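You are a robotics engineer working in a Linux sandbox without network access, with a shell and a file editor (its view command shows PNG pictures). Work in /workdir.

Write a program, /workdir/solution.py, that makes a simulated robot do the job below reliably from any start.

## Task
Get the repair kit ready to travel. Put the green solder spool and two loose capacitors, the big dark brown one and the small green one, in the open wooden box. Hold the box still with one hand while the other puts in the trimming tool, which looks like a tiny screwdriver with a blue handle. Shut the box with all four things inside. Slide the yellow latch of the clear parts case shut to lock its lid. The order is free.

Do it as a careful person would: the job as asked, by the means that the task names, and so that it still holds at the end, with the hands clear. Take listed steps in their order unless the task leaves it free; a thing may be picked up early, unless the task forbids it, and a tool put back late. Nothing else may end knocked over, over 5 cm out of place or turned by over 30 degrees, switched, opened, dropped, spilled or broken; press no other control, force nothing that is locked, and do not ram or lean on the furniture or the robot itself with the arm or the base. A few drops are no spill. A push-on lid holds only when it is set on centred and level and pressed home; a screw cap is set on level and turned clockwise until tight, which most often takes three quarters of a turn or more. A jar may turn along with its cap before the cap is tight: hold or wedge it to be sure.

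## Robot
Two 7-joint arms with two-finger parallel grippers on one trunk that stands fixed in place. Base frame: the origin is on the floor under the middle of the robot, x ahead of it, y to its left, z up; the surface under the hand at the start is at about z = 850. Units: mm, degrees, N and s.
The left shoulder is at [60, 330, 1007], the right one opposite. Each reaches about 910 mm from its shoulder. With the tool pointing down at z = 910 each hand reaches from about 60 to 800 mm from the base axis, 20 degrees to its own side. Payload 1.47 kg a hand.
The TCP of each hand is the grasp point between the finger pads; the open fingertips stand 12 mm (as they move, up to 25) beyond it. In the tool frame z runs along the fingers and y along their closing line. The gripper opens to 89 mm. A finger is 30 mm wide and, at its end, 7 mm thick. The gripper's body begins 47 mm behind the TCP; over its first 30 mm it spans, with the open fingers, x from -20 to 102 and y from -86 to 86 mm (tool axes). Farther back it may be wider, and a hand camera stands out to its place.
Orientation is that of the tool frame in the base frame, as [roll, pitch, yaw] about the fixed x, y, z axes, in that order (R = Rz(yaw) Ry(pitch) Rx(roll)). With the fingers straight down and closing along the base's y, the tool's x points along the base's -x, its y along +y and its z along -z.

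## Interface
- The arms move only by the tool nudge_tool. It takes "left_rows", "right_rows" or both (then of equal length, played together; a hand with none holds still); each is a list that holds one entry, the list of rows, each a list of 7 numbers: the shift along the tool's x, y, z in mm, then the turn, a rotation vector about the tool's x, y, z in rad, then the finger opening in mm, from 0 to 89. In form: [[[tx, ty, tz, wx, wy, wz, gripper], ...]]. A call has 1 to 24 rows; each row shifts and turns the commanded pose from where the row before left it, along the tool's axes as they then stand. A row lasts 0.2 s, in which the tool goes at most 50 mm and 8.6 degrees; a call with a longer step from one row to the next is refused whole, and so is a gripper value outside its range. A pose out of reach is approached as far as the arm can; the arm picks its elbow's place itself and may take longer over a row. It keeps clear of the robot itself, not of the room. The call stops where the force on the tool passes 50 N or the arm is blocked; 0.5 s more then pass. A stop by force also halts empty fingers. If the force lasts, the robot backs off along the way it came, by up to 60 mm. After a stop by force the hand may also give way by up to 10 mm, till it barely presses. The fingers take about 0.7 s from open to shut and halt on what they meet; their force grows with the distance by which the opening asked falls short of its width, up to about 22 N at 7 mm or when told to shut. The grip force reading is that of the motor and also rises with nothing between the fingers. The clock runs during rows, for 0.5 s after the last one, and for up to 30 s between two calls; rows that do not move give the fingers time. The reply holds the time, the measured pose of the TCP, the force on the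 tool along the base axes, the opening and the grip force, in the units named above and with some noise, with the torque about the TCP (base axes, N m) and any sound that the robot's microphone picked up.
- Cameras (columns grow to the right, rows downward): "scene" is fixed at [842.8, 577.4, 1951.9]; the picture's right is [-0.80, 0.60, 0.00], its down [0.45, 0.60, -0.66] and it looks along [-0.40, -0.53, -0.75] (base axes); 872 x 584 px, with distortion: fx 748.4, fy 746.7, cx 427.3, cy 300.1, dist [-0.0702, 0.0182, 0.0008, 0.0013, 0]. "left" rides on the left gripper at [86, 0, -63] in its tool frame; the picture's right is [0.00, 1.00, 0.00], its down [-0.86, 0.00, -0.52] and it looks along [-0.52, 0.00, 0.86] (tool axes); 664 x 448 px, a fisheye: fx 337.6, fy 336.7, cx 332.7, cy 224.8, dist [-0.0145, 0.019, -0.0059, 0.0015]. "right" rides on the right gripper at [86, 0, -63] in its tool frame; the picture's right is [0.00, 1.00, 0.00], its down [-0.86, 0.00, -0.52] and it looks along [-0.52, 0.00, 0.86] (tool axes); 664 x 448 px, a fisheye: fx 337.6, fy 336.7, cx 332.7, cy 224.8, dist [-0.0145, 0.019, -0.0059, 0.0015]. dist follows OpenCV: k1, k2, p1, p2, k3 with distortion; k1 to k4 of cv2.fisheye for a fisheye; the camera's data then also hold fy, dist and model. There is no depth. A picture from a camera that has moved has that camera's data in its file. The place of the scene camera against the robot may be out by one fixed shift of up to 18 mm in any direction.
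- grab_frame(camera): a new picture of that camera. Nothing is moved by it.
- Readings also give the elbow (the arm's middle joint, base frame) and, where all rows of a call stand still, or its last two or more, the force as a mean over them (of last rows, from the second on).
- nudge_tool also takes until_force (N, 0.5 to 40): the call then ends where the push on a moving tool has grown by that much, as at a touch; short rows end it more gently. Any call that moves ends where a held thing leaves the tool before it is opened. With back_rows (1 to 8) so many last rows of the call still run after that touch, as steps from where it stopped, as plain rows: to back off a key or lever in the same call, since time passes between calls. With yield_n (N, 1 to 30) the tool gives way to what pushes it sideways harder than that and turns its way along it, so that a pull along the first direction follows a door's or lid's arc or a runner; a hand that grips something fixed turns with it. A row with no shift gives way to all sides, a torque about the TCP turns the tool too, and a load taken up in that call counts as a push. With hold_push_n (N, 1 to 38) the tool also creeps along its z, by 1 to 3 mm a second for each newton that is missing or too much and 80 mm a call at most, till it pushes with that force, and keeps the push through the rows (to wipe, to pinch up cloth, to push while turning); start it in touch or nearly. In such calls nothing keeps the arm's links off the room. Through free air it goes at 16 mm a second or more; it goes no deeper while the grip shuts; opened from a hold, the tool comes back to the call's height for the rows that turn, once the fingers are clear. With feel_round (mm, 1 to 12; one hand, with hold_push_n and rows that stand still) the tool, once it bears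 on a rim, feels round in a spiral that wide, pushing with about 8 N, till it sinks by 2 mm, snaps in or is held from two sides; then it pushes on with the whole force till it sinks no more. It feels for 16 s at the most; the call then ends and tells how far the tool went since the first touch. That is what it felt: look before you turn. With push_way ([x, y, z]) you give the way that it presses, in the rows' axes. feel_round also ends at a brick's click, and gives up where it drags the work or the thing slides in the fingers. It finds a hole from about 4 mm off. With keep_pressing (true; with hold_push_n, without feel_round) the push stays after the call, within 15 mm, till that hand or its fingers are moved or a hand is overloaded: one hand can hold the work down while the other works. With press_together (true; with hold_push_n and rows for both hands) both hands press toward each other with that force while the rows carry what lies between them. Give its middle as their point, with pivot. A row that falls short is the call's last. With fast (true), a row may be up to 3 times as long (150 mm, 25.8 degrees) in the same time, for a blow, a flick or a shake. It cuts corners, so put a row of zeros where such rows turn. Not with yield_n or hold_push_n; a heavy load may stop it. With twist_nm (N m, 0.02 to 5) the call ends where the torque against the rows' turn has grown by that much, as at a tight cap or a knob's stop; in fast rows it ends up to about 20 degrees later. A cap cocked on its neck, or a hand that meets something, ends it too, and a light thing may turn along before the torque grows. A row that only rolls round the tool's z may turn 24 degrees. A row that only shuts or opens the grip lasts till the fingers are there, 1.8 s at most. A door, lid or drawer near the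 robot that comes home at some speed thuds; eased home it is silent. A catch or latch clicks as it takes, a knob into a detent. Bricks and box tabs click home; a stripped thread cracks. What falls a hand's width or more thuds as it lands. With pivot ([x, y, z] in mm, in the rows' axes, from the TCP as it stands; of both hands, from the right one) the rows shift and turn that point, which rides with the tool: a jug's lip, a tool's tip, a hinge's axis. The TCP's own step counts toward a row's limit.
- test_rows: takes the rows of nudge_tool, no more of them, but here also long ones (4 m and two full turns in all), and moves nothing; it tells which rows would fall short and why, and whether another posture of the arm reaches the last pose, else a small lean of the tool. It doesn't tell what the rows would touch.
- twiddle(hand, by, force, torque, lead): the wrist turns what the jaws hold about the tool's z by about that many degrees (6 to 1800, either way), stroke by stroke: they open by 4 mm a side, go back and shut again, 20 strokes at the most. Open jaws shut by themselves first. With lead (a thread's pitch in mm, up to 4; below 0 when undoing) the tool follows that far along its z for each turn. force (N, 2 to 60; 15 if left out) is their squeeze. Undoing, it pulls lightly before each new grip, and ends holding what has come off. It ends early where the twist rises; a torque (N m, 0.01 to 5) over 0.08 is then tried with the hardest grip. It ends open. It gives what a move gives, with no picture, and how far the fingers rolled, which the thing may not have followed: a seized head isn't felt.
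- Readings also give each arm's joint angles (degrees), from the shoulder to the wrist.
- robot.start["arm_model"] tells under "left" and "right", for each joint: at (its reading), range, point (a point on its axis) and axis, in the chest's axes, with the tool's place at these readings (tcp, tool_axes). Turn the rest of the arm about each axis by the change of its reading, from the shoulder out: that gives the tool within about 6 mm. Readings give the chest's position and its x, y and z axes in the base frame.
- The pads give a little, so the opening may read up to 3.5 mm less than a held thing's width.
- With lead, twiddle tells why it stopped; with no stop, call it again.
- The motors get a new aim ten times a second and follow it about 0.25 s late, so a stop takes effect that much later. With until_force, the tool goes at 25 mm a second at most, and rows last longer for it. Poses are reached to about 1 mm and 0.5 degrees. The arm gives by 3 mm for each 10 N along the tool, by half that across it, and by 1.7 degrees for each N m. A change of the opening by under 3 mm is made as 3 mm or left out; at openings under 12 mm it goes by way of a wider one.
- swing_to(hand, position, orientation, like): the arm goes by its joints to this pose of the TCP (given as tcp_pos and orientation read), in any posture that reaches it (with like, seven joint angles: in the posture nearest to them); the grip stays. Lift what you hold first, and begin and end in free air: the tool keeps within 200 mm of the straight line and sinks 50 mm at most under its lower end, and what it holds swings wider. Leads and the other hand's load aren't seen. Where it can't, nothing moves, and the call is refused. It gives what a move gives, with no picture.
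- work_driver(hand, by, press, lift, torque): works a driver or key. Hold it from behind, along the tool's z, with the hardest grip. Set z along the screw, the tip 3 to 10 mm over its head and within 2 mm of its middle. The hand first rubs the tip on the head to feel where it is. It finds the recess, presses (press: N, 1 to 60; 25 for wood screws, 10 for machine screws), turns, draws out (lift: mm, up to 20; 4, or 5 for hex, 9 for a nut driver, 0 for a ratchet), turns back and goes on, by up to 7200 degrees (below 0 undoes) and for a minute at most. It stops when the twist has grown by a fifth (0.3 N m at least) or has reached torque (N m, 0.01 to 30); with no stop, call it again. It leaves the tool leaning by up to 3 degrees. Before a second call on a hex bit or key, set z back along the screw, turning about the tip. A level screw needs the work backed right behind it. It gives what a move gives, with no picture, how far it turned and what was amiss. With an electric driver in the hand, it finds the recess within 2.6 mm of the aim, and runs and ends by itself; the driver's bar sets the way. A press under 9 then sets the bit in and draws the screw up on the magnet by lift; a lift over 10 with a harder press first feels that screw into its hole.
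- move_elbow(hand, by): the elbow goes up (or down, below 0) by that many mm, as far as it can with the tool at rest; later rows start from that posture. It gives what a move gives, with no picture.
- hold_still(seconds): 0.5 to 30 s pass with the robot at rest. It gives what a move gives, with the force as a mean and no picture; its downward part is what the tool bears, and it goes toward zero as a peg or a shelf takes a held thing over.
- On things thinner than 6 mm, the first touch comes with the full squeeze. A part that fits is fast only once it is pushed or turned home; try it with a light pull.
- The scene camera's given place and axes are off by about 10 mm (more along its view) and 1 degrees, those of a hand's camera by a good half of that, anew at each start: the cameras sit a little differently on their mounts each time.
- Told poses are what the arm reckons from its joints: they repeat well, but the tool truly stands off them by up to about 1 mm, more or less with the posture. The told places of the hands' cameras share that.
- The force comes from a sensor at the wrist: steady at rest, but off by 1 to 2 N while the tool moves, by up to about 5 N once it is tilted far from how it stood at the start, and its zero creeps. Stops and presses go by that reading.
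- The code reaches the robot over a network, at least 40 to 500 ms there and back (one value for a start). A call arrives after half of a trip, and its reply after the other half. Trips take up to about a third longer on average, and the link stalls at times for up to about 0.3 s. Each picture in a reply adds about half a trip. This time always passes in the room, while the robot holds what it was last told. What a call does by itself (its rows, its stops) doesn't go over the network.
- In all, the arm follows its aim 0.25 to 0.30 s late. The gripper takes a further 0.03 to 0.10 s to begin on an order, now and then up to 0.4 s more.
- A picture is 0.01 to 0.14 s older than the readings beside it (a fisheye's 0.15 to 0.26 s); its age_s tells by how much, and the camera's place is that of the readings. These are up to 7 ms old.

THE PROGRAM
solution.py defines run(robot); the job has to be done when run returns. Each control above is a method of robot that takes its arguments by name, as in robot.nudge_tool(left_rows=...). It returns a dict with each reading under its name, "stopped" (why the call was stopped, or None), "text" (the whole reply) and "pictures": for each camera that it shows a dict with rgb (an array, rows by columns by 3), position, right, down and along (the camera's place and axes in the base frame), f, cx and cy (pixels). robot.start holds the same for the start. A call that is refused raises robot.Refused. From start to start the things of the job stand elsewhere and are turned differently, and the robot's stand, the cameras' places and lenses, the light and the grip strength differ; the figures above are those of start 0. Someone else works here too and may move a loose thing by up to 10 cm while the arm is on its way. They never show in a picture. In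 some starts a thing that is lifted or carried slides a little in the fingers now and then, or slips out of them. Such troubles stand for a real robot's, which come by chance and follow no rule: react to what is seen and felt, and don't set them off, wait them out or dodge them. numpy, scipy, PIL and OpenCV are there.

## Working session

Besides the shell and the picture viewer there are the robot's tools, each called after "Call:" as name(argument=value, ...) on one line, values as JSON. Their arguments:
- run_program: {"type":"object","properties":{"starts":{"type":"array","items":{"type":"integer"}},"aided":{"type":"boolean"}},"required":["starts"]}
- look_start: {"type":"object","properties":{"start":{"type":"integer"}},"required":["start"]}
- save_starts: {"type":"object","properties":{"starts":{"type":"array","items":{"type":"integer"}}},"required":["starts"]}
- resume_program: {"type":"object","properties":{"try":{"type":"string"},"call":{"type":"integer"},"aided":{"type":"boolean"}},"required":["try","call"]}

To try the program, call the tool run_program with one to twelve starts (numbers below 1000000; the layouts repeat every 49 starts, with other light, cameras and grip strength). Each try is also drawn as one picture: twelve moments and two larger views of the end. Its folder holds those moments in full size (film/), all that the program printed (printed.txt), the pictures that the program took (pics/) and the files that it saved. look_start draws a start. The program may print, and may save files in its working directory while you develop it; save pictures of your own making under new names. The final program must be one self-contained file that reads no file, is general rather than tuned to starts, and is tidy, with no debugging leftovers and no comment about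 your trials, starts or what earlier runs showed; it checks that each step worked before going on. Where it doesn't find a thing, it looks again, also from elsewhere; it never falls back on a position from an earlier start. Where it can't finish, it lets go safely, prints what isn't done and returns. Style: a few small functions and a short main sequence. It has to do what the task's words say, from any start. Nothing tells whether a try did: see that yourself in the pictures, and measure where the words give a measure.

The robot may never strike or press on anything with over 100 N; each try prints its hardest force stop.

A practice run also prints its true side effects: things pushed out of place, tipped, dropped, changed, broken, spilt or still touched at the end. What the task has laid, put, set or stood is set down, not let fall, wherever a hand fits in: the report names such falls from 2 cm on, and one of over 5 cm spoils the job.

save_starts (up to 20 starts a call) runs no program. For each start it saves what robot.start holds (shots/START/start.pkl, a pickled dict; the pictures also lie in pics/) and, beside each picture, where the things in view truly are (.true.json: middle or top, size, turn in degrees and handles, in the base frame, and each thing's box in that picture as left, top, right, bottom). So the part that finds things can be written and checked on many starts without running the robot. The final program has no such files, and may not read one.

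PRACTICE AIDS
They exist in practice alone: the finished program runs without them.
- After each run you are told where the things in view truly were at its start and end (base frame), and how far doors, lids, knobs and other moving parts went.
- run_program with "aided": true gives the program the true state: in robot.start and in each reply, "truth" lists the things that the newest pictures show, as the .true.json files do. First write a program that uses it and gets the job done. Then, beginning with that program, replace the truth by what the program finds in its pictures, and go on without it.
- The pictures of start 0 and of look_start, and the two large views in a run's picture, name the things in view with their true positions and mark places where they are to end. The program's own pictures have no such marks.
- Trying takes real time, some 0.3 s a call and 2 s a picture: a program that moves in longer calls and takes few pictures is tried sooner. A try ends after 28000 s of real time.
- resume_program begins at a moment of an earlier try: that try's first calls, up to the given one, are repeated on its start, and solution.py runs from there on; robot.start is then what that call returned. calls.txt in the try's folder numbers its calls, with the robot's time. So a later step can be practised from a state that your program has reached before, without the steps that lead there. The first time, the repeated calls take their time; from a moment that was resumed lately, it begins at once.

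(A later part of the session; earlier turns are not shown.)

```bash
cd /workdir; wc -l dev/p*.py solution.py; cat dev/p2.py
```

```text
   230 dev/p1.py
   186 dev/p1b.py
   220 dev/p2.py
   284 dev/p3.py
   275 dev/p4.py
     8 dev/pics.py
  1228 solution.py
  2431 total


# ---------------------------------------------------------------- arms

def downward(heading, lean_x=0.0, lean_y=0.0):
    """Fingers down, the camera looking toward heading; then leaned so that the wrist goes toward +x, +y."""
    return turn(x=-np.asarray(lean_y), y=lean_x) @ turn(z=heading) @ turn(y=180)


def hand_blocks(opening):
    gap, tip = opening / 2, fingertip(opening)
    finger = [((-15.7, 15.7), (gap, gap + 7.2), (tip - 41, tip)),
              ((-8.5, 8.5), (gap + 5, gap + 14), (tip - 45, tip - 11)),
              ((-14, 14), (gap + 4, gap + 25), (tip - 56, tip - 38)),
              ((-15, 15), (0, gap + 45), (tip - 90, tip - 52))]
    rest = [((-26, 26), (-55, 55), (-78, -45)), ((-40, 40), (-55, 55), (-165, -78)),
            ((-58, -31), (-16, 16), (-122, -80)), ((37, 80), (-12, 12), (-132, -83)),
            ((68, 114), (-22, 22), (-107, -56)), ((-44, 44), (-44, 44), (-300, -165))]
    return np.array([turn(z=a) @ block(*spans) for spans in finger for a in (0, 180)] + [block(*s) for s in rest])


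def bar(start, end, radius):
    """Blocks that reach from the start points to the end points."""
    along = unit(end - start)
    across = unit(np.cross(along, (0.01, 0.02, 1)))
    out = shift(*((start + end) / 2).T)
    out[..., :3, :3] = np.stack([(end - start) / 2, radius * across, radius * np.cross(along, across)], -1)
    return out


class Arm:
    """One arm: its kinematics, its moves and its camera."""

    def __init__(self, bench, name):
        self.bench, self.name = bench, name
        model, chest = bench.readings["arm_model"][name], np.array(bench.readings["chest position"])
        self.zero = np.array(model["at"])
        self.low, self.high = np.array(model["range"]).T
        self.points, self.axes = model["point"] + chest, unit(np.array(model["axis"]))
        self.home = pose_of(model["tcp"] + chest, np.array(model["tool_axes"]).T)
        self.side = np.sign(self.points[0, 1])
        self.aim, self.opening = self.tool, 89.0
        self.correction = np.eye(4)
        self.load, self.holds, self.source = NOTHING, None, None

    def read(self, what):
        return np.array(self.bench.readings[f"{self.name}_{what}"], float)

    @property
    def tool(self):
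        return pose_of(self.read("tcp_pos"), Rotation.from_euler("xyz", self.read("orientation"), True).as_matrix())

    @property
    def other(self):
        return next(arm for arm in self.bench.arms if arm is not self)

    def forward(self, joints):
        """For rows of joint angles: the tool's poses, and the points and axes of the joints."""
        moved, points, axes = np.tile(np.eye(4), (len(joints), 1, 1)), [], []
        for point, axis, angle in zip(self.points, self.axes, (joints - self.zero).T):
            points.append(moved[:, :3, :3] @ point + moved[:, :3, 3])
            axes.append(moved[:, :3, :3] @ axis)
            moved = moved @ shift(*point) @ turn(*np.outer(axis, angle)) @ shift(*-point)
        return moved @ self.home, np.stack(points, 1), np.stack(axes, 1)

    def solve(self, goals, spare=6):
        """Elbow-up joint angles for these tool poses, and whether each is reached with degrees to spare."""
        wrist = (goals @ (0, 0, -247, 1))[:, :3] - self.points[0]
        bearing = np.degrees(np.arctan2(wrist[:, 1], wrist[:, 0]))
        joints = np.tile([0.0, 0, 0, 105, 0, 75, 0], (len(goals), 1))
        joints[:, 0], joints[:, 6] = -self.side * bearing, self.side * (heading_of(goals) - bearing)
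        for _ in range(12):
            tools, points, axes = self.forward(joints)
            error = np.c_[(goals - tools)[:, :3, 3] / 300,
                          Rotation.from_matrix(goals[:, :3, :3] @ tools[:, :3, :3].swapaxes(1, 2)).as_rotvec()]
            slope = np.concatenate([np.cross(axes, tools[:, None, :3, 3] - points) / 300, axes], 2)
            slope[:, 2] = 0
            step = (slope @ np.linalg.solve(slope.swapaxes(1, 2) @ slope + 1e-3 * np.eye(6), error[..., None]))[..., 0]
            joints = joints + np.degrees(step / np.maximum(1, abs(step).max(1, keepdims=True) / 0.5))
        joints = wrap(joints)
        inside = ((joints > self.low + spare) & (joints < self.high - spare)).all(1) & (joints[:, 3] > 28 + 2 * spare)
        return joints, inside & (abs(error).max(1) < 0.003)

    def blocks(self, joints=None, opening=None):
        """The hand and the links as blocks, for rows of joint angles; by default as they stand."""
        tools, points, _ = self.forward(self.read("joint angles")[None] if joints is None else joints)
        ends = [points[:, 0], points[:, 3], points[:, 5], (tools @ (0, 0, -247, 1))[:, :3]]
        links = [bar(a - 45 * unit(b - a), b + 45 * unit(b - a), 52) for a, b in zip(ends, ends[1:])]
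        hand = tools[:, None] @ hand_blocks(self.opening if opening is None else opening)
        return np.concatenate([hand, np.stack(links, 1)], 1)

    def room(self, ways, opening, obstacles, load=NOTHING, far=8, spare=6):
        """For each row of tool poses, the least gap between hand and obstacles; -99 if it is out of reach."""
        out, parts = np.full(len(ways), float(far)), np.r_[hand_blocks(opening), load]
        obstacles = np.r_[obstacles, [shift(*self.other.points[0]) @ block((-90, 90), (-90, 90), (-300, 340))]]
        for poses in ways.swapaxes(0, 1):
            if (live := out > 0).any():
                out[live] = np.minimum(out[live], gaps(poses[live, None] @ parts, obstacles, far))
        if (live := out > 0).any():
            joints, reached = self.solve(ways[live].reshape(-1, 4, 4), spare)
            smooth = np.ptp(joints[:, 6].reshape(live.sum(), -1), axis=1) < 180
            out[live] = np.where(reached.reshape(live.sum(), -1).all(1) & smooth, out[live], -99)
        return out

    def call(self, control, **arguments):
        """Use a control of the robot; gives the reason if it was stopped."""
        self.bench.readings = reply = getattr(self.bench.robot, control)(**arguments)
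        return reply["stopped"]

    def settle(self, stopped):
        slack = np.linalg.inv(self.aim) @ self.tool
        if stopped or np.linalg.norm(slack[:3, 3]) > 3 or np.trace(slack) < 3.9993:
            self.aim = self.tool
        return stopped

    def follow(self, way, opening=None, step=40, **options):
        """Go through these poses in straight lines; gives the reason if the move was stopped."""
        rows, way = [], np.reshape(way, (-1, 4, 4))
        for goal, width in zip(way, np.broadcast_to(self.opening if opening is None else opening, len(way))):
            change = np.linalg.inv(self.aim) @ goal
            spin = Rotation.from_matrix(change[:3, :3]).as_rotvec()
            count = int(max(np.linalg.norm(change[:3, 3]) / step, np.degrees(np.linalg.norm(spin)) / 8)) + 1
            for i in range(count):
                travel = Rotation.from_rotvec(-spin * i / count).apply(change[:3, 3] / count)
                rows.append([*travel.tolist(), *(spin / count).tolist(), float(width)])
            self.aim, self.opening = goal, float(width)
        for first in range(0, len(rows), 24):
            if stopped := self.call("nudge_tool", **{self.name + "_rows": [rows[first:first + 24]]}, **options):
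                break
        return self.settle(stopped)

    def move(self, way, opening=None, step=40):
        """Follow a way that ought to be free."""
        goal, stopped = np.reshape(way, (-1, 4, 4))[-1], self.follow(way, opening, step)
        if not stopped and 3 < distance(self.tool, goal) < 25:
            stopped = self.follow(goal, step=step)
        if stopped or distance(self.tool, goal) > 6:
            raise Trouble(f"the {self.name} hand did not get there ({stopped})")

    def touch(self, goal):
        """Go gently toward the goal and stop at a touch; gives how far it falls short."""
        self.follow(goal, step=5, until_force=4)
        return distance(self.tool, goal)

    def grip(self, opening):
        self.opening = float(opening)
        self.settle(self.call("nudge_tool", **{self.name + "_rows": [[[0, 0, 0, 0, 0, 0, self.opening]]]}))
        return float(self.read("width"))

    def swing(self, goal):
        """Go by the joints, high above the table, into the elbow-up posture; does nothing where that can't be."""
        angles = Rotation.from_matrix(goal[:3, :3]).as_euler("xyz", degrees=True)
        try:
            stopped = self.call("swing_to", hand=self.name, position=goal[:3, 3].tolist(),
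                                orientation=angles.tolist(), like=self.solve(goal[None])[0][0].tolist())
        except self.bench.robot.Refused:
            return
        self.aim = goal
        if self.settle(stopped):
            raise Trouble(f"the {self.name} arm was stopped")

    def route(self, goal, opening):
        """A free way to the goal that crosses the table as low and as straight as it can."""
        ends = self.solve(np.array([self.aim, goal]))[0]
        count = int(max(distance(self.aim, goal) / 24, np.ptp(ends, axis=0).max() / 6)) + 2
        line, share = self.forward(np.linspace(*ends, count))[0], np.linspace(0, 1, count)
        line[:, :3, 3] = np.linspace(self.aim[:3, 3], goal[:3, 3], count)
        line[[0, -1]] = self.aim, goal
        obstacles, width = self.bench.obstacles(), max(opening, float(self.read("width")))
        shapes = grid(range(900, 1150, 40), (0, 70, -70, 140), (0, 0.2, 0.45))
        shapes = shapes[shapes[:, 0] > min(line[:, 2, 3].min() - 40, 1139)]
        for least, (level, bulge, ramp) in itertools.product((18, 6), shapes[np.argsort(abs(shapes) @ (1, 0.5, 60))]):
            rise = np.clip((0.5 - abs(share - 0.5)) / ramp, 0, 1) if ramp else 1
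            bent = shift(bulge * np.sin(np.pi * share), 0, rise * np.maximum(0, level - line[:, 2, 3])) @ line
            way = np.r_[between(self.aim, bent[0], 28), bent[1:], between(bent[-1], goal, 28)]
            room = self.room(way[:, None], width, obstacles, self.load, far=20, spare=0)
            ends_near = np.minimum(distance(way, self.aim), distance(way, goal))
            if (room > np.minimum(least, 1 + ends_near / 4)).all() and self.apart(way):
                return way
        raise Trouble(f"no free way for the {self.name} hand")

    def apart(self, way):
        """Whether this arm keeps clear of the other one on that way."""
        return gaps(self.blocks(self.solve(way)[0]), self.other.blocks()[0], 10).min() > 5

    def travel(self, goal, opening=None):
        """Go to the goal: an empty hand swings over high up, a loaded one stays low."""
        opening = self.opening if opening is None else opening
        tops = np.array([shift(z=max(0, HIGH - pose[2, 3])) @ pose for pose in (self.aim, goal)])
        tops = tops[1:] if distance(self.aim, tops[0]) < 30 else tops
        if not len(self.load) and self.solve(tops)[1].all() and self.apart(tops):
            if len(tops) > 1:
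                self.move(self.route(tops[0], self.opening))
            self.swing(tops[-1])
        if distance(self.aim, goal) > 3 or opening != self.opening:
            self.move(self.route(goal, opening), opening)
        sunk = self.forward(self.solve(goal[None])[0])[1][0, 3, 2] - self.read("elbow")[2]
        if sunk > 25:
            self.settle(self.call("move_elbow", hand=self.name, by=float(sunk)))

    def park(self):
        goal = shift(100, self.side * 800, HIGH) @ downward(self.side * -90)
        if distance(self.aim, goal) > 10:
            self.travel(goal)

    def view(self, picture, tool, opening):
        view = View(picture, self.correction)
        own = finger_solids(opening) + corners(np.r_[[block((-24, 24), (-53, 53), (-120, -47))], self.load])
        view.hidden |= covered(view, [apply(tool, solid) for solid in own], 3)
        return view

    def picture(self):
        self.call("hold_still", seconds=0.5)
        self.aim = self.tool
        return self.bench.robot.grab_frame(camera=self.name)["pictures"][self.name], self.tool, float(self.read("width"))

    def look(self):
        view = self.view(*self.picture())
        view.hidden |= covered(view, corners(self.other.blocks()[0]), 3)
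        return view
```

```bash
cd /workdir; cat dev/p3.py
```

```text
# ---------------------------------------------------------------- the bench

Thing = collections.namedtuple("Thing", "width height symmetry slot blocks")
THINGS = {
    "tool": Thing(13, 9, 360, (12, -36, 0, 87),
                  np.array([block((-23, 23), (-6.5, 6.5), (0, 9)), block((23, 59), (-2, 2), (2.5, 6.5))])),
    "small capacitor": Thing(12, 12, 180, (17.5, 37.5, 8, 0),
                             np.array([block((-10, 10), (-6, 6), (0, 12)), block((-18, 18), (-3, 3), (5, 7))])),
    "spool": Thing(44, 22, 15, (-13.5, 19, 9, 0),
                   turn(z=np.arange(4) * 45) @ block((-22, 22), (-9.1, 9.1), (0, 22))),
    "big capacitor": Thing(18, 18, 180, (-10.5, -34.5, 12, 0),
                           np.array([block((-16, 16), (-9, 9), (0, 18)), block((-24.5, 24.5), (-4, 4), (8, 13))]))}
CELL = 8
CELLS = grid(np.arange(120, 760, CELL), np.arange(-560, 640, CELL), (TABLE + 8,)).reshape(80, -1, 3)
LOOKOUTS = ((340, 220, 20), (430, 230, 5), (360, 20, 20))
MORE_LOOKOUTS = ((270, 100, 25), (480, 90, 20), (330, 340, 20), (480, 330, 25), (340, -120, 20))


class Bench:
    """The robot and what is known of the things on the table."""

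    def __init__(self, robot):
        self.robot, self.readings = robot, robot.start
        self.arms = [Arm(self, "left"), Arm(self, "right")]
        self.box, self.lid, self.latch, self.edge = None, LID_OPEN, None, 0
        self.loose, self.packed, self.dropped, self.views, self.troubled = {}, {}, {}, [], True
        self.rng, self.margin = np.random.default_rng(0), 2.5
        self.clutter = np.zeros(CELLS.shape[:2], bool)

    def obstacles(self, without=None, with_box=True):
        """All that a hand must not hit, as blocks. The table lies a little low, for fingertips to come close."""
        parts = [[block((self.edge, 1500), (-1500, 1500), (TABLE - 50, TABLE - 5)),
                  block((-70, 30), (-50, 50), (TABLE - 200, 2000))],
                 [shift(*arm.points[0]) @ block((-65, 65), (-65, 65), (-300, 70)) for arm in self.arms]]
        parts += [pose @ THINGS[name].blocks for name, pose in self.loose.items() if name != without]
        if with_box and self.box is not None:
            parts.append(self.box @ box_blocks(self.lid))
            parts += [self.box @ pose @ THINGS[name].blocks for name, pose in self.packed.items()]
        if self.latch is not None:
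            parts.append([self.latch @ block((-10, 190), (-150, 150), (0, 60))])
        for row, cells in zip(self.clutter, CELLS):
            for first, last in cells[np.flatnonzero(np.diff(np.r_[0, row, 0])).reshape(-1, 2) - (0, 1)]:
                top = TABLE + (110 if last[1] > 480 else 30)
                parts.append([block(first[0] + (-4, 4), (first[1] - 4, last[1] + 4), (TABLE, top))])
        return np.concatenate(parts)

    def note(self, view):
        """Take in where the things and the clutter lie; gives the things seen, as name -> (pose, doubt)."""
        view.hidden |= view.field(lambda pixels: view.ground(pixels, 0)[:, 0]) < self.edge + 4
        view.hidden |= covered(view, corners(self.box @ box_blocks(self.lid)), 4)
        mask = standing_out(view)
        seen = {name: found for name, found in find_things(view, mask).items() if name not in self.packed}
        for _, _, patch in seen.values():
            mask &= cv2.dilate(patch.astype(np.uint8), np.ones((5, 5))) == 0
        mask = cv2.morphologyEx((mask & ~view.hidden).astype(np.uint8), cv2.MORPH_CLOSE, np.ones((7, 7)))
        mask = cv2.morphologyEx(mask, cv2.MORPH_OPEN, np.ones((7, 7)))
        taken = sample(np.where(view.hidden, np.nan, mask), view.pixels(CELLS))
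        clear_sight = np.isfinite(taken) & (unit(view.pose[:3, 3] - CELLS)[..., 2] > 0.6)
        self.clutter[clear_sight] = taken[clear_sight] > 0.5
        for name, (pose, _, _) in seen.items():
            self.unclutter(name, pose)
        return {name: (toward_tip(self.views, pose) if name == "tool" else pose,
                       doubt + np.linalg.norm((view.pose - pose)[:2, 3]) / 4000)
                for name, (pose, doubt, _) in seen.items()}

    def unclutter(self, name, pose):
        reach = abs(THINGS[name].blocks[0, :3, :3]).sum(1)[0] + 10, THINGS[name].width / 2 + 10
        self.clutter &= ~(abs(apply(np.linalg.inv(pose), CELLS)[..., :2]) < reach).all(2)

    def take_in(self):
        """Find the box, the latch and the loose things anew in the pictures."""
        views, before = self.views, self.box
        self.edge, self.loose = table_edge(views), {}
        self.box, self.lid = find_box(views, (0, LID_OPEN))
        latches = [(distance(view.pose, pose), pose) for view in views if (pose := find_latch(view)) is not None]
        self.latch = min(latches, key=lambda pair: pair[0], default=(0, self.latch))[1]
        if self.box is None:
            return
        if not self.lid and before is not None and self.box[:3, 0] @ before[:3, 0] < 0:
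            self.box = self.box @ turn(z=180)
        self.clutter &= ~(abs(apply(np.linalg.inv(self.box), CELLS)[..., :2]) < (60, 85)).all(2)
        best = {}
        for view in views:
            for name, found in self.note(copy.deepcopy(view)).items():
                best[name] = min(best.get(name, found), found, key=lambda pair: pair[1])
        self.loose = {name: pose for name, (pose, _) in best.items()}
        for name, pose in self.loose.items():
            self.unclutter(name, pose)

    def follow_box(self, view):
        """Correct the box's pose from a close picture."""
        view.hidden |= covered(view, corners([self.box @ block((-39, 39), (-64, 64), (RIM - 1, RIM))]), 0)
        pose, _ = find_box([view], [self.lid], self.box)
        if pose is None or distance(pose, self.box) > 10 or abs(wrap(heading_of(pose) - heading_of(self.box))) > 6:
            raise Trouble("the box is not where it was")
        print('  box moved by', (np.linalg.inv(self.box) @ pose)[:2, 3].round(1), round(wrap(heading_of(pose) - heading_of(self.box)), 1), find_box.n) #D
        self.box = pose

    def missing(self):
        return [name for name in THINGS if name not in self.loose and name not in self.packed] + [
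            name for name in ("box", "latch") if getattr(self, name) is None]


def lookout(arm, x, y, lean):
    arm.other.park()
    arm.travel(shift(x, arm.side * y, TABLE + 280) @ downward(arm.side * 20, lean), 89)


def look_around(arm):
    """Pictures of the table from a few places, which also serve to calibrate the camera on the fingers."""
    shots = []
    for place in LOOKOUTS + MORE_LOOKOUTS:
        lookout(arm, *place)
        shots.append(arm.picture())
        if len(shots) >= len(LOOKOUTS):
            correction = calibrate([View(shot[0]) for shot in shots], *shots[-1][1:])
            if correction is not None:
                arm.correction = correction
                return [arm.view(*shot) for shot in shots]
    raise Trouble(f"the {arm.name} camera does not see its fingers")


def survey(bench):
    """Look the table over with both hands, and from further places while something is missing."""
    bench.views = [view for arm in bench.arms for view in look_around(arm)]
    bench.take_in()
    for arm, place in itertools.product(bench.arms[::-1], MORE_LOOKOUTS):
        if bench.missing():
            lookout(arm, *place)
            bench.views.append(arm.look())
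            bench.take_in()
    print('  survey', bench.edge, find_box.n, {k[:3]: (*p[:2, 3].round().tolist(), round(heading_of(p))) for k, p in {**bench.loose, 'box': bench.box, 'latch': bench.latch}.items() if p is not None}, bench.missing()) #D


# ---------------------------------------------------------------- planning

def ranked(costs, room, least, worth=2):
    """Indices of the candidates with at least that much room, the cheap and roomy ones first."""
    for batch in np.array_split(np.argsort(costs), len(costs) // 250 + 1):
        if len(batch):
            gap = room(batch)
            order = np.argsort(costs[batch] - worth * gap)
            yield from batch[order][gap[order] > least]


def over_grasp(grasp):
    return grasp @ shift(z=-55)


def over_place(place):
    return shift(z=85) @ place


def grasp_room(bench, arm, name, grasps):
    ways = np.stack([grasps, grasps @ shift(z=-25), over_grasp(grasps), shift(z=50) @ over_grasp(grasps)], 1)
    return arm.room(ways, THINGS[name].width + 14, bench.obstacles(without=name))


def grasps_of(bench, arm, name, lean):
    """Ways to pick a thing up with at most that lean, as (pose of the thing, pose of the hand)."""
    thing, opening = THINGS[name], THINGS[name].width + 14
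    spin, pitch, roll = grid(np.arange(0, 360, min(thing.symmetry, 180)), np.arange(-30, 31, 10),
                             (0,) if name == "spool" else (-16, -8, 0, 8, 16)).T
    turned = downward(0, pitch, roll)
    sag = abs(turned[:, 2, :2]) @ (15, opening / 2 + 6)
    depth = (thing.height / 2 - 1.5 - sag) / abs(turned[:, 2, 2])
    toward_corner = np.clip(pitch / 2, -11, 11) * (thing.height < 20)
    depth += abs(turned[:, 2, 0] * toward_corner / turned[:, 2, 2])
    frames = bench.loose[name] @ turn(z=spin)
    along = -8 * (name == "tool")
    grasps = frames @ shift(along * np.cos(np.radians(spin)), 0, thing.height / 2) @ turned @ shift(toward_corner, 0, depth - fingertip(thing.width))
    if thing.symmetry == 360:
        frames[:] = bench.loose[name]
    costs = np.hypot(pitch, 1.5 * roll)
    usable = np.flatnonzero((costs <= lean) & (depth > thing.width / 2 * abs(turned[:, 2, 1])))
    frames, grasps, costs = frames[usable], grasps[usable], costs[usable]
    costs = costs + abs(arm.solve(grasps)[0][:, 6]) / 30

    def room(batch):
        eyes = (over_grasp(grasps[batch]) @ (86, 0, -63, 1))[:, :3]
        sight = bar(eyes, (frames[batch] @ (0, 0, thing.height, 1))[:, :3], 14)
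        in_view = gaps(sight[:, None], bench.box @ box_blocks(bench.lid), 1) > 0
        return np.where(in_view, grasp_room(bench, arm, name, grasps[batch]), -1)

    return ((frames[i], grasps[i]) for i in ranked(costs, room, 2.5))


def places_of(bench, arm, name, held, lean):
    """Poses of the hand, in the box's frame, that put a thing held like this into the box, near its slot."""
    thing, count, rng = THINGS[name], 3000, bench.rng
    mirror = rng.choice((-1, 1), count)
    if "tool" in bench.packed:
        mirror[:] = -np.sign(bench.packed["tool"][1, 3])
    noise = rng.normal(size=(6, count)) * rng.random(count) ** 1.3
    x, y = thing.slot[0] + 12 * noise[0], mirror * (thing.slot[1] + 24 * noise[1])
    heading = mirror * (thing.slot[3] + 50 * noise[2]) + (thing.symmetry < 360) * rng.choice((0, 180), count)
    tilt = noise[3:5] * lean * rng.choice((0.5, 1.5), count)
    rise = np.clip(thing.slot[2] + noise[5] * 15, 0, min(16, RIM - FLOOR - thing.height - 3))
    poses = shift(x, y, 0) @ turn(*tilt) @ turn(z=heading)
    parts = poses[:, None] @ thing.blocks
    poses[:, 2, 3] = FLOOR + rise - (parts[..., 2, 3] - abs(parts[..., 2, :3]).sum(-1)).min(1)
    slant = np.hypot(*tilt)
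    costs = 0.6 * slant + 0.3 * rise + np.hypot(12 * noise[0], 24 * noise[1]) + 5 * abs(noise[2])
    usable = (slant <= lean) & (poses[:, 2, 3] < FLOOR + 18) & (abs(x) < 34) & (abs(y) < 58)
    places, costs, obstacles = poses[usable] @ np.linalg.inv(held), costs[usable], bench.obstacles(without=name)

    def room(batch):
        ways = bench.box @ shift(z=np.array([0, 18, 36, 85])) @ places[batch, None]
        return arm.room(ways, thing.width + 6, obstacles, held @ thing.blocks, far=bench.margin)

    return (places[i] for i in ranked(costs, room, 0.5, worth=5))


def over_pinch(pinch):
    return shift(z=60) @ pinch


def pinches_of(bench, arm):
    """Poses of the hand, in the box's frame, that hold the box by a wall, with the arm's blocks there."""
    walls = [(shift(43.75, 0, RIM) @ turn(z=side * 90), (30, 42, 52)) for side in (-1, 1)]
    walls += [(shift(0, side * 68.75, RIM), (5, 16, 27)) for side in (-1, 1)]
    pinches = np.array([wall @ shift(along, 0, -16) @ downward(heading, lean)
                        @ shift(np.sign(lean) * (15 if heading == 0 else -15), 0, -fingertip(7))
                        for wall, spots in walls
                        for along, heading, lean in grid(spots, (0, 180), (0, 15, 28, 40, 50, 60, 70))])
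    ways = bench.box @ shift(z=np.array([0, 25, 60, 110])) @ pinches[:, None]
    pinches = pinches[arm.room(ways, 20, bench.obstacles()) > 2.5]
    return pinches, arm.blocks(arm.solve(bench.box @ pinches)[0], 20) if len(pinches) else None


def pinch_beside(bench, arm, name, held, place, pinches, blocks):
    """The pinch that leaves the most room to the arm that puts a thing in, or None."""
    if not len(pinches):
        return None
    way = bench.box @ shift(z=np.array([0, 40, 85])) @ place
    room = gaps(blocks, arm.blocks(arm.solve(way)[0], THINGS[name].width + 6).reshape(-1, 4, 4), 45)
    room[gaps(blocks[:, :4], (way[:, None] @ held @ THINGS[name].blocks).reshape(-1, 4, 4), 8) < 5] = 0
    best = np.argmax(room - 10 * (1 + pinches[:, 2, 2]) + 2 * bench.rng.random(len(room)))
    return pinches[best] if room[best] > 30 else None


Plan = collections.namedtuple("Plan", "arm held place pinch")


def plan_packing(bench, name, leans=(11, 22, 34)):
    """Choose the hand, the grasp, the place in the box and, for the trimming tool, the other hand's hold."""
    def stretch(arm):
        return max(np.linalg.norm(pose[:2, 3] - arm.points[0, :2]) for pose in (bench.box, bench.loose[name]))

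    for lean, arm in itertools.product(leans, sorted(bench.arms, key=stretch)):
        holds, tried = pinches_of(bench, arm.other) if name == "tool" else None, []
        for frame, grasp in grasps_of(bench, arm, name, lean):
            held = np.linalg.inv(grasp) @ frame
            if len(tried) > 9 or any(np.allclose(held, other) for other in tried):
                continue
            tried.append(held)
            for place in itertools.islice(places_of(bench, arm, name, held, lean), 16):
                pinch = holds and pinch_beside(bench, arm, name, held, place, *holds)
                if holds is None or pinch is not None:
                    bench.loose[name] = frame
                    return Plan(arm, held, place, pinch)
    return None


def plan_relay(bench, name):
    """A grasp and a free spot on the table from where the thing can then be packed."""
    start, thing = bench.loose[name], THINGS[name]
    spots = bench.rng.uniform((bench.edge + 70, -250, 0), (480, 250, 360), (600, 3))
    spots = shift(spots[:, 0], spots[:, 1], TABLE) @ turn(z=spots[:, 2])
    around = gaps(spots[:, None] @ thing.blocks, bench.obstacles(without=name)[1:], 80)
    costs = np.linalg.norm(spots[:, :2, 3] - (360, 0), axis=1) / 4 - around
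    options = ((arm, frame, np.linalg.inv(grasp) @ frame) for lean in (11, 34) for arm in bench.arms[::-1]
               for frame, grasp in itertools.islice(grasps_of(bench, arm, name, lean), 1))
    for arm, frame, held in list(options):
        usable = (around > 30) & (grasp_room(bench, arm, name, spots @ np.linalg.inv(held)) > 3)
        for spot in spots[usable][np.argsort(costs[usable])[:3]]:
            bench.loose[name] = spot
            packable = plan_packing(bench, name, (22,))
            bench.loose[name] = frame if packable else start
            if packable:
                return Plan(arm, held, spot @ np.linalg.inv(held), None)
    raise Trouble(f"no way to get the {name} into the box")
```

```bash
cd /workdir; cat dev/p4.py; cat dev/tail.py; cat dev/mk.sh
```

```text
# ---------------------------------------------------------------- steps

LID_ANGLES = np.r_[np.arange(LID_OPEN - 5, 20, -5), np.arange(20, -1, -4)]
LID_OPENINGS = np.interp(LID_ANGLES, (20, 100), (48, 28))


def line_up(bench, name, plan):
    """Hover over the thing and look; gives the grasp, or None if the thing calls for a new plan."""
    arm, thing, expected = plan.arm, THINGS[name], bench.loose[name]
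    arm.other.park()
    arm.travel(over_grasp(expected @ np.linalg.inv(plan.held)), thing.width + 14)
    bench.views.append(arm.look())
    seen = bench.note(bench.views[-1])
    if name not in seen:
        raise Trouble(f"the {name} is not where it was")
    pose = seen[name][0]
    twist = 0 if name == "spool" else wrap(heading_of(pose) - heading_of(expected), thing.symmetry)
    bench.loose[name] = pose = shift(*pose[:3, 3]) @ turn(z=heading_of(expected) + twist)
    grasp = pose @ np.linalg.inv(plan.held)
    print('  seen', name, pose[:2, 3].round(1), round(heading_of(pose)), 'off', round(distance(pose, expected), 1), round(twist), 'doubt', round(seen[name][1], 3), toward_tip.n if name == 'tool' else '') #D
    steady = distance(pose, expected) < 15 and abs(twist) < 20
    return grasp if steady and grasp_room(bench, arm, name, grasp[None])[0] > 1 else None


def pick_up(bench, name, plan, grasp):
    arm, thing = plan.arm, THINGS[name]
    arm.move(grasp @ shift(z=-38))
    if (short := arm.touch(grasp)) > 3.5:
        raise Trouble(f"a finger met something beside the {name}")
    if arm.bench.readings["stopped"]:
        arm.follow(shift(z=1) @ arm.aim)
    if not -5 < arm.grip(0) - thing.width < 3:
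        arm.grip(thing.width + 14)
        raise Trouble(f"the fingers missed the {name}")
    del bench.loose[name]
    arm.load = np.r_[plan.held @ thing.blocks, shift(z=12) @ plan.held @ thing.blocks]
    arm.holds, arm.source = name, arm.aim
    arm.move([shift(z=8) @ arm.aim, shift(z=8) @ over_grasp(arm.aim)], step=15)


def let_go(arm, spare):
    arm.follow(shift(z=0.7) @ arm.aim)
    arm.grip(min(89, arm.read("width") + spare))
    arm.load = NOTHING


def set_on_table(arm, pose):
    """Put what the hand holds down on the table, with the hand in that pose."""
    arm.travel(shift(z=8) @ over_grasp(pose))
    arm.move(shift(z=8) @ pose @ shift(z=-30))
    if arm.touch(shift(z=8) @ pose) < 3:
        arm.touch(shift(z=-3) @ pose)
    let_go(arm, 14)
    arm.move(over_grasp(arm.aim))


def stand_aside(bench, arm):
    """Make way, with the load low over the table, for the other hand to come to the box."""
    y = bench.box[1, 3] + arm.side * 280
    if arm.side * (arm.aim[1, 3] - y) < 0:
        x, heading = grid((340, 400), np.arange(0, 360, 30)).T
        spots = shift(x, y, TABLE + 100) @ downward(heading)
        spots = spots[arm.room(spots[:, None], 20, bench.obstacles(), arm.load, far=20) > 15]
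        arm.travel(min(spots, key=lambda spot: abs(arm.solve(spot[None])[0][0, 6] - arm.read("joint angles")[6])))


def hold_box(bench, arm, pinch):
    arm.travel(over_pinch(bench.box @ pinch), 20)
    bench.follow_box(arm.look())
    arm.move(shift(z=30) @ bench.box @ pinch)
    if arm.touch(bench.box @ pinch) > 3 or not 2.5 < arm.grip(0) < 9:
        raise Trouble("the fingers did not get hold of the box's wall")


def release_box(arm):
    arm.grip(20)
    arm.move(over_pinch(arm.aim), step=15)


def put_in(bench, name, plan):
    arm, thing = plan.arm, THINGS[name]
    arm.travel(over_place(bench.box @ plan.place))
    bench.follow_box(arm.look())
    place = bench.box @ plan.place
    arm.move(shift(z=60) @ place)
    arm.touch(shift(z=FLOOR - 3 - (plan.place @ plan.held)[2, 3]) @ place)
    pose = np.linalg.inv(bench.box) @ arm.tool @ plan.held
    print('  down', name, pose[:3, 3].round(1), round(heading_of(pose))) #D
    if arm.read("width") < thing.width - 5 or pose[2, 3] > FLOOR + max(19, thing.height):
        bench.margin += 2
        raise Trouble(f"the {name} did not go down into the box")
    let_go(arm, 7)
    bench.packed[name] = shift(*pose[:2, 3], FLOOR) @ turn(z=heading_of(pose))
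    arm.move(over_place(place), step=15)


def account_for(bench, name):
    """A thing that is nowhere on the table is in the box if it slipped from the fingers right above it."""
    if name in bench.dropped:
        spot = (np.linalg.inv(bench.box) @ bench.dropped.pop(name))[:2, 3]
        if (abs(spot) < (55, 80)).all():
            bench.packed[name] = shift(*np.clip(spot, (-20, -45), (20, 45)), FLOOR) @ turn(z=THINGS[name].slot[3])
            return
    raise Trouble(f"the {name} is not in sight")


def pack(bench, name):
    """Put one thing into the box; the other hand holds the box still for the trimming tool."""
    if bench.box is None or not bench.lid:
        raise Trouble("no open box is in sight")
    if name not in bench.loose and name not in bench.packed:
        account_for(bench, name)
    for _ in range(6):
        if name in bench.packed:
            return
        direct = plan_packing(bench, name)
        plan = direct or plan_relay(bench, name)
        print('  plan', name, plan.arm.name, bool(direct), (plan.held[2, :3] * 57).round(), (plan.place @ plan.held)[:3, 3].round(), None if plan.pinch is None else plan.pinch[:3, 2:].round(1).T.tolist()) #D
        if (grasp := line_up(bench, name, plan)) is None:
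            continue
        pick_up(bench, name, plan, grasp)
        if not direct:
            set_on_table(plan.arm, plan.place)
            bench.loose[name] = plan.place @ plan.held
        elif plan.pinch is None:
            put_in(bench, name, plan)
        else:
            stand_aside(bench, plan.arm)
            hold_box(bench, plan.arm.other, plan.pinch)
            put_in(bench, name, plan)
            release_box(plan.arm.other)
    if name not in bench.packed:
        raise Trouble(f"the {name} does not keep still")


def lid_way(flip, lean, tilt):
    """The hand's way, in the box's frame, for fingers astride the lid's brass tab that ease the lid shut."""
    tips = (lid_pose(LID_ANGLES) @ (104, -29.5, 2.5, 1))[:, :3]
    turned = turn(y=np.interp(LID_ANGLES, (25, 100), (tilt, -8))) @ downward(flip * 90, 0, lean)
    way = shift(*tips.T) @ turned @ shift(0, flip * LID_OPENINGS / 2, 15 - fingertip(LID_OPENINGS))
    clear = shift(x=12) @ way[-1]
    return np.r_[[way[0] @ shift(z=-70)], way, [clear, clear @ shift(z=-20), shift(x=10, z=70) @ clear]]


def best_way(bench, ways, opening, obstacles):
    """The first of these ways of the hand that an arm can follow freely; gives (arm, index)."""
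    arms = sorted(bench.arms, key=lambda arm: abs(np.linalg.norm(ways[0, -1, :2, 3] - arm.points[0, :2]) - 420))
    for (index, way), arm in itertools.product(enumerate(ways), arms):
        if arm.room(way[None], opening, obstacles)[0] > 2:
            arm.other.park()
            return arm, index
    raise Trouble("neither hand can get there")


def shut_lid(bench):
    ways = np.array([lid_way(flip, lean, tilt) for tilt, lean, flip in grid((30, 20, 10), (0, 12, -12, 25, -25), (1, -1))])
    body = bench.box @ block((-47, 35), (-72, 72), (0, 36))
    arm, index = best_way(bench, bench.box @ ways, LID_OPENINGS[-1], np.r_[bench.obstacles(with_box=False), [body]])
    arm.travel(bench.box @ ways[index, 0], LID_OPENINGS[0])
    bench.follow_box(arm.look())
    way = bench.box @ ways[index]
    arm.move(way[0] @ shift(z=35))
    if arm.touch(way[1]) > 3:
        raise Trouble("a finger met the lid's edge")
    bench.lid = 0.0
    arm.move(way[2:-6], LID_OPENINGS[1:-3], step=6)
    arm.move(way[-6:-2], step=0.4)
    arm.move(way[-2:], step=15)


def lid_gap(bench):
    """Touch the top of the lid near its front; gives how far it stands above its shut height."""
    ways = bench.box @ shift(25, 0, RIM + 6.4 + fingertip(20) + np.array([40, 8])) @ downward(np.arange(4) * 90)[:, None]
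    arm, index = best_way(bench, ways, 20, bench.obstacles())
    arm.travel(ways[index, 0], 20)
    gap = arm.touch(shift(z=-12) @ ways[index, 1]) - 4
    arm.move(ways[index, 0])
    return gap


def case_shift(before, after, latch):
    """How far the parts case has moved along the latch's way between two pictures from one place."""
    points = apply(latch, grid(np.arange(-14, 90), np.arange(-120, 121), (35,))).reshape(104, -1, 3)
    a, b = (sample(np.where(view.hidden | (view.grey > 1), np.nan, view.grey), view.pixels(points))
            for view in (before, after))
    a[:45, 75:166] = np.nan
    return min(range(-4, 20), key=lambda dx: np.nanmean(abs(a[4:-20] - b[4 + dx:dx - 20])))


def lock_case(bench):
    """Press on the yellow latch, which also holds the light case down, and slide it shut."""
    if bench.latch is None:
        raise Trouble("the latch is not in sight")
    ways = shift(z=60 + fingertip(20) + np.array([45, 6])) @ downward(np.array([180, 0]))[:, None]
    arm, index = best_way(bench, bench.latch @ ways, 20, bench.obstacles())
    hover, ready = bench.latch @ ways[index, 0], ways[index, 1]
    arm.travel(hover, 20)
    first = arm.look()
    start = latch = find_latch(first)
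    slid = 0
    for _ in range(3):
        if latch is None:
            raise Trouble("the latch is not where it was")
        arm.move(shift(z=8) @ latch @ ready)
        if not 1 < arm.touch(shift(z=-11) @ latch @ ready) < 9:
            raise Trouble("the fingers did not land on the latch")
        arm.follow(shift(*latch[:3, 0] * (15 - slid)) @ arm.aim, step=1, hold_push_n=15)
        arm.move([shift(z=15) @ arm.tool, hover], step=15)
        view = arm.look()
        if (latch := find_latch(view)) is not None:
            dragged = case_shift(first, view, start)
            slid = (np.linalg.inv(start) @ latch)[0, 3] - dragged
            print('  latch', (np.linalg.inv(start) @ latch)[:2, 3].round(1), 'slid', round(slid, 1)) #D
            if slid > 11 or dragged > 8:
                return
    raise Trouble("the latch does not slide")


def close_box(bench):
    if bench.box is None:
        raise Trouble("the box is not in sight")
    if bench.lid:
        shut_lid(bench)
    gap = lid_gap(bench)
    print('  lid gap', round(gap, 1)) #D
    if not -2.5 < gap < 4.5:
        raise Trouble("the lid does not lie flat on the box")


def free_hands(bench):
    """Back off with both hands, put back what one still holds, and park them."""
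    for arm in bench.arms:
        if len(arm.load) and arm.grip(0) < 2:
            bench.dropped[arm.holds], arm.load = arm.tool, NOTHING
        if not len(arm.load) and arm.opening == 0:
            arm.grip(20)
        if arm.aim[2, 3] < TABLE + 150:
            arm.follow(shift(z=50) @ arm.aim if len(arm.load) else arm.aim @ shift(z=-50), step=15)
    first, second = sorted(bench.arms, key=lambda arm: len(arm.load))
    with contextlib.suppress(Trouble):
        first.park()
    if len(second.load):
        set_on_table(second, second.source)
    second.park()
    first.park()


def attempt(bench, step, *arguments):
    """Try a step a few times, looking the table over anew after each trouble; gives whether it worked."""
    for _ in range(4):
        try:
            if bench.troubled:
                free_hands(bench)
                survey(bench)
                bench.troubled = False
            step(bench, *arguments)
            return True
        except (Trouble, bench.robot.Refused) as trouble:
            print(f"{step.__name__}: {trouble}")
            bench.troubled = True
    return False


def run(robot):
    bench = Bench(robot)
    undone = [f"the {name} is not in the box" for name in THINGS if not attempt(bench, pack, name)]
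    if undone or not attempt(bench, close_box):
        undone.append("the box is not shut")
    if not attempt(bench, lock_case):
        undone.append("the parts case is not locked")
    bench.troubled = False
    attempt(bench, free_hands)
    print("Not done: " + "; ".join(undone) if undone else "The repair kit is ready to travel.")


# ---- dev logger
import sys, pickle, time, traceback
class _Proxy:
    def __init__(s, r): s.r=r; s.start=r.start; s.Refused=r.Refused; s.log=[('start',{},r.start)]
    def __getattr__(s, n):
        def f(**k):
            try: rep=getattr(s.r,n)(**k)
            except s.r.Refused as e:
                print('  #',len(s.log),n,'REFUSED',e); raise
            s.log.append((n,k,rep))
            h=k.get('hand') or ('left' if 'left_rows' in k else 'right' if 'right_rows' in k else None)
            extra=[l for l in rep['text'].split('\n') if l.startswith('heard')]
            who=[f.name for f in traceback.extract_stack()[:-1] if f.name not in('call','follow','run','_run','<module>','attempt','move','picture','<listcomp>') and f.name[0]!='_' and f.name!='main'][-2:]
            if h and h+'_tcp_pos' in rep:
                print('  #',len(s.log)-1,'%.0f'%rep['time_s'],'>'.join(who),h[0],rep[h+'_tcp_pos'],'F',rep[h+'_contact_force'],'w',rep[h+'_width'],'q',[round(a) for a in rep[h+'_joint angles']],rep['stopped'] or '',*extra)
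            elif n!='hold_still': print('  #',len(s.log)-1,'>'.join(who),n,k.get('camera',''),*extra, rep['text'][:300] if n=='test_rows' and 'fall short' in rep['text'] else '')
            return rep
        return f
_run=run
def run(robot):
    real=sys.stdout; sys.stdout=open('out.txt','w',buffering=1); p=_Proxy(robot); t=time.process_time()
    import signal
    def late(*a): raise KeyboardInterrupt('cpu cap')
    try: signal.signal(signal.SIGVTALRM,late); signal.setitimer(signal.ITIMER_VIRTUAL,300)
    except Exception as e: print('no cap',e)
    try: _run(p)
    except BaseException: traceback.print_exc(file=sys.stdout)
    signal.setitimer(signal.ITIMER_VIRTUAL,0)
    print('cpu %.0f'%(time.process_time()-t),'calls',len(p.log))
    pickle.dump(p.log,open('log.pkl','wb')); sys.stdout.close(); sys.stdout=real
    print(''.join([l for l in open('out.txt') if not l.startswith('  ')][-8:])[-700:])
cd /workdir/dev; cat p1.py p1b.py p2.py p3.py p4.py > core.py; cat core.py tail.py > ../solution.py; python3 -c "import ast;ast.parse(open('/workdir/solution.py').read())"
```

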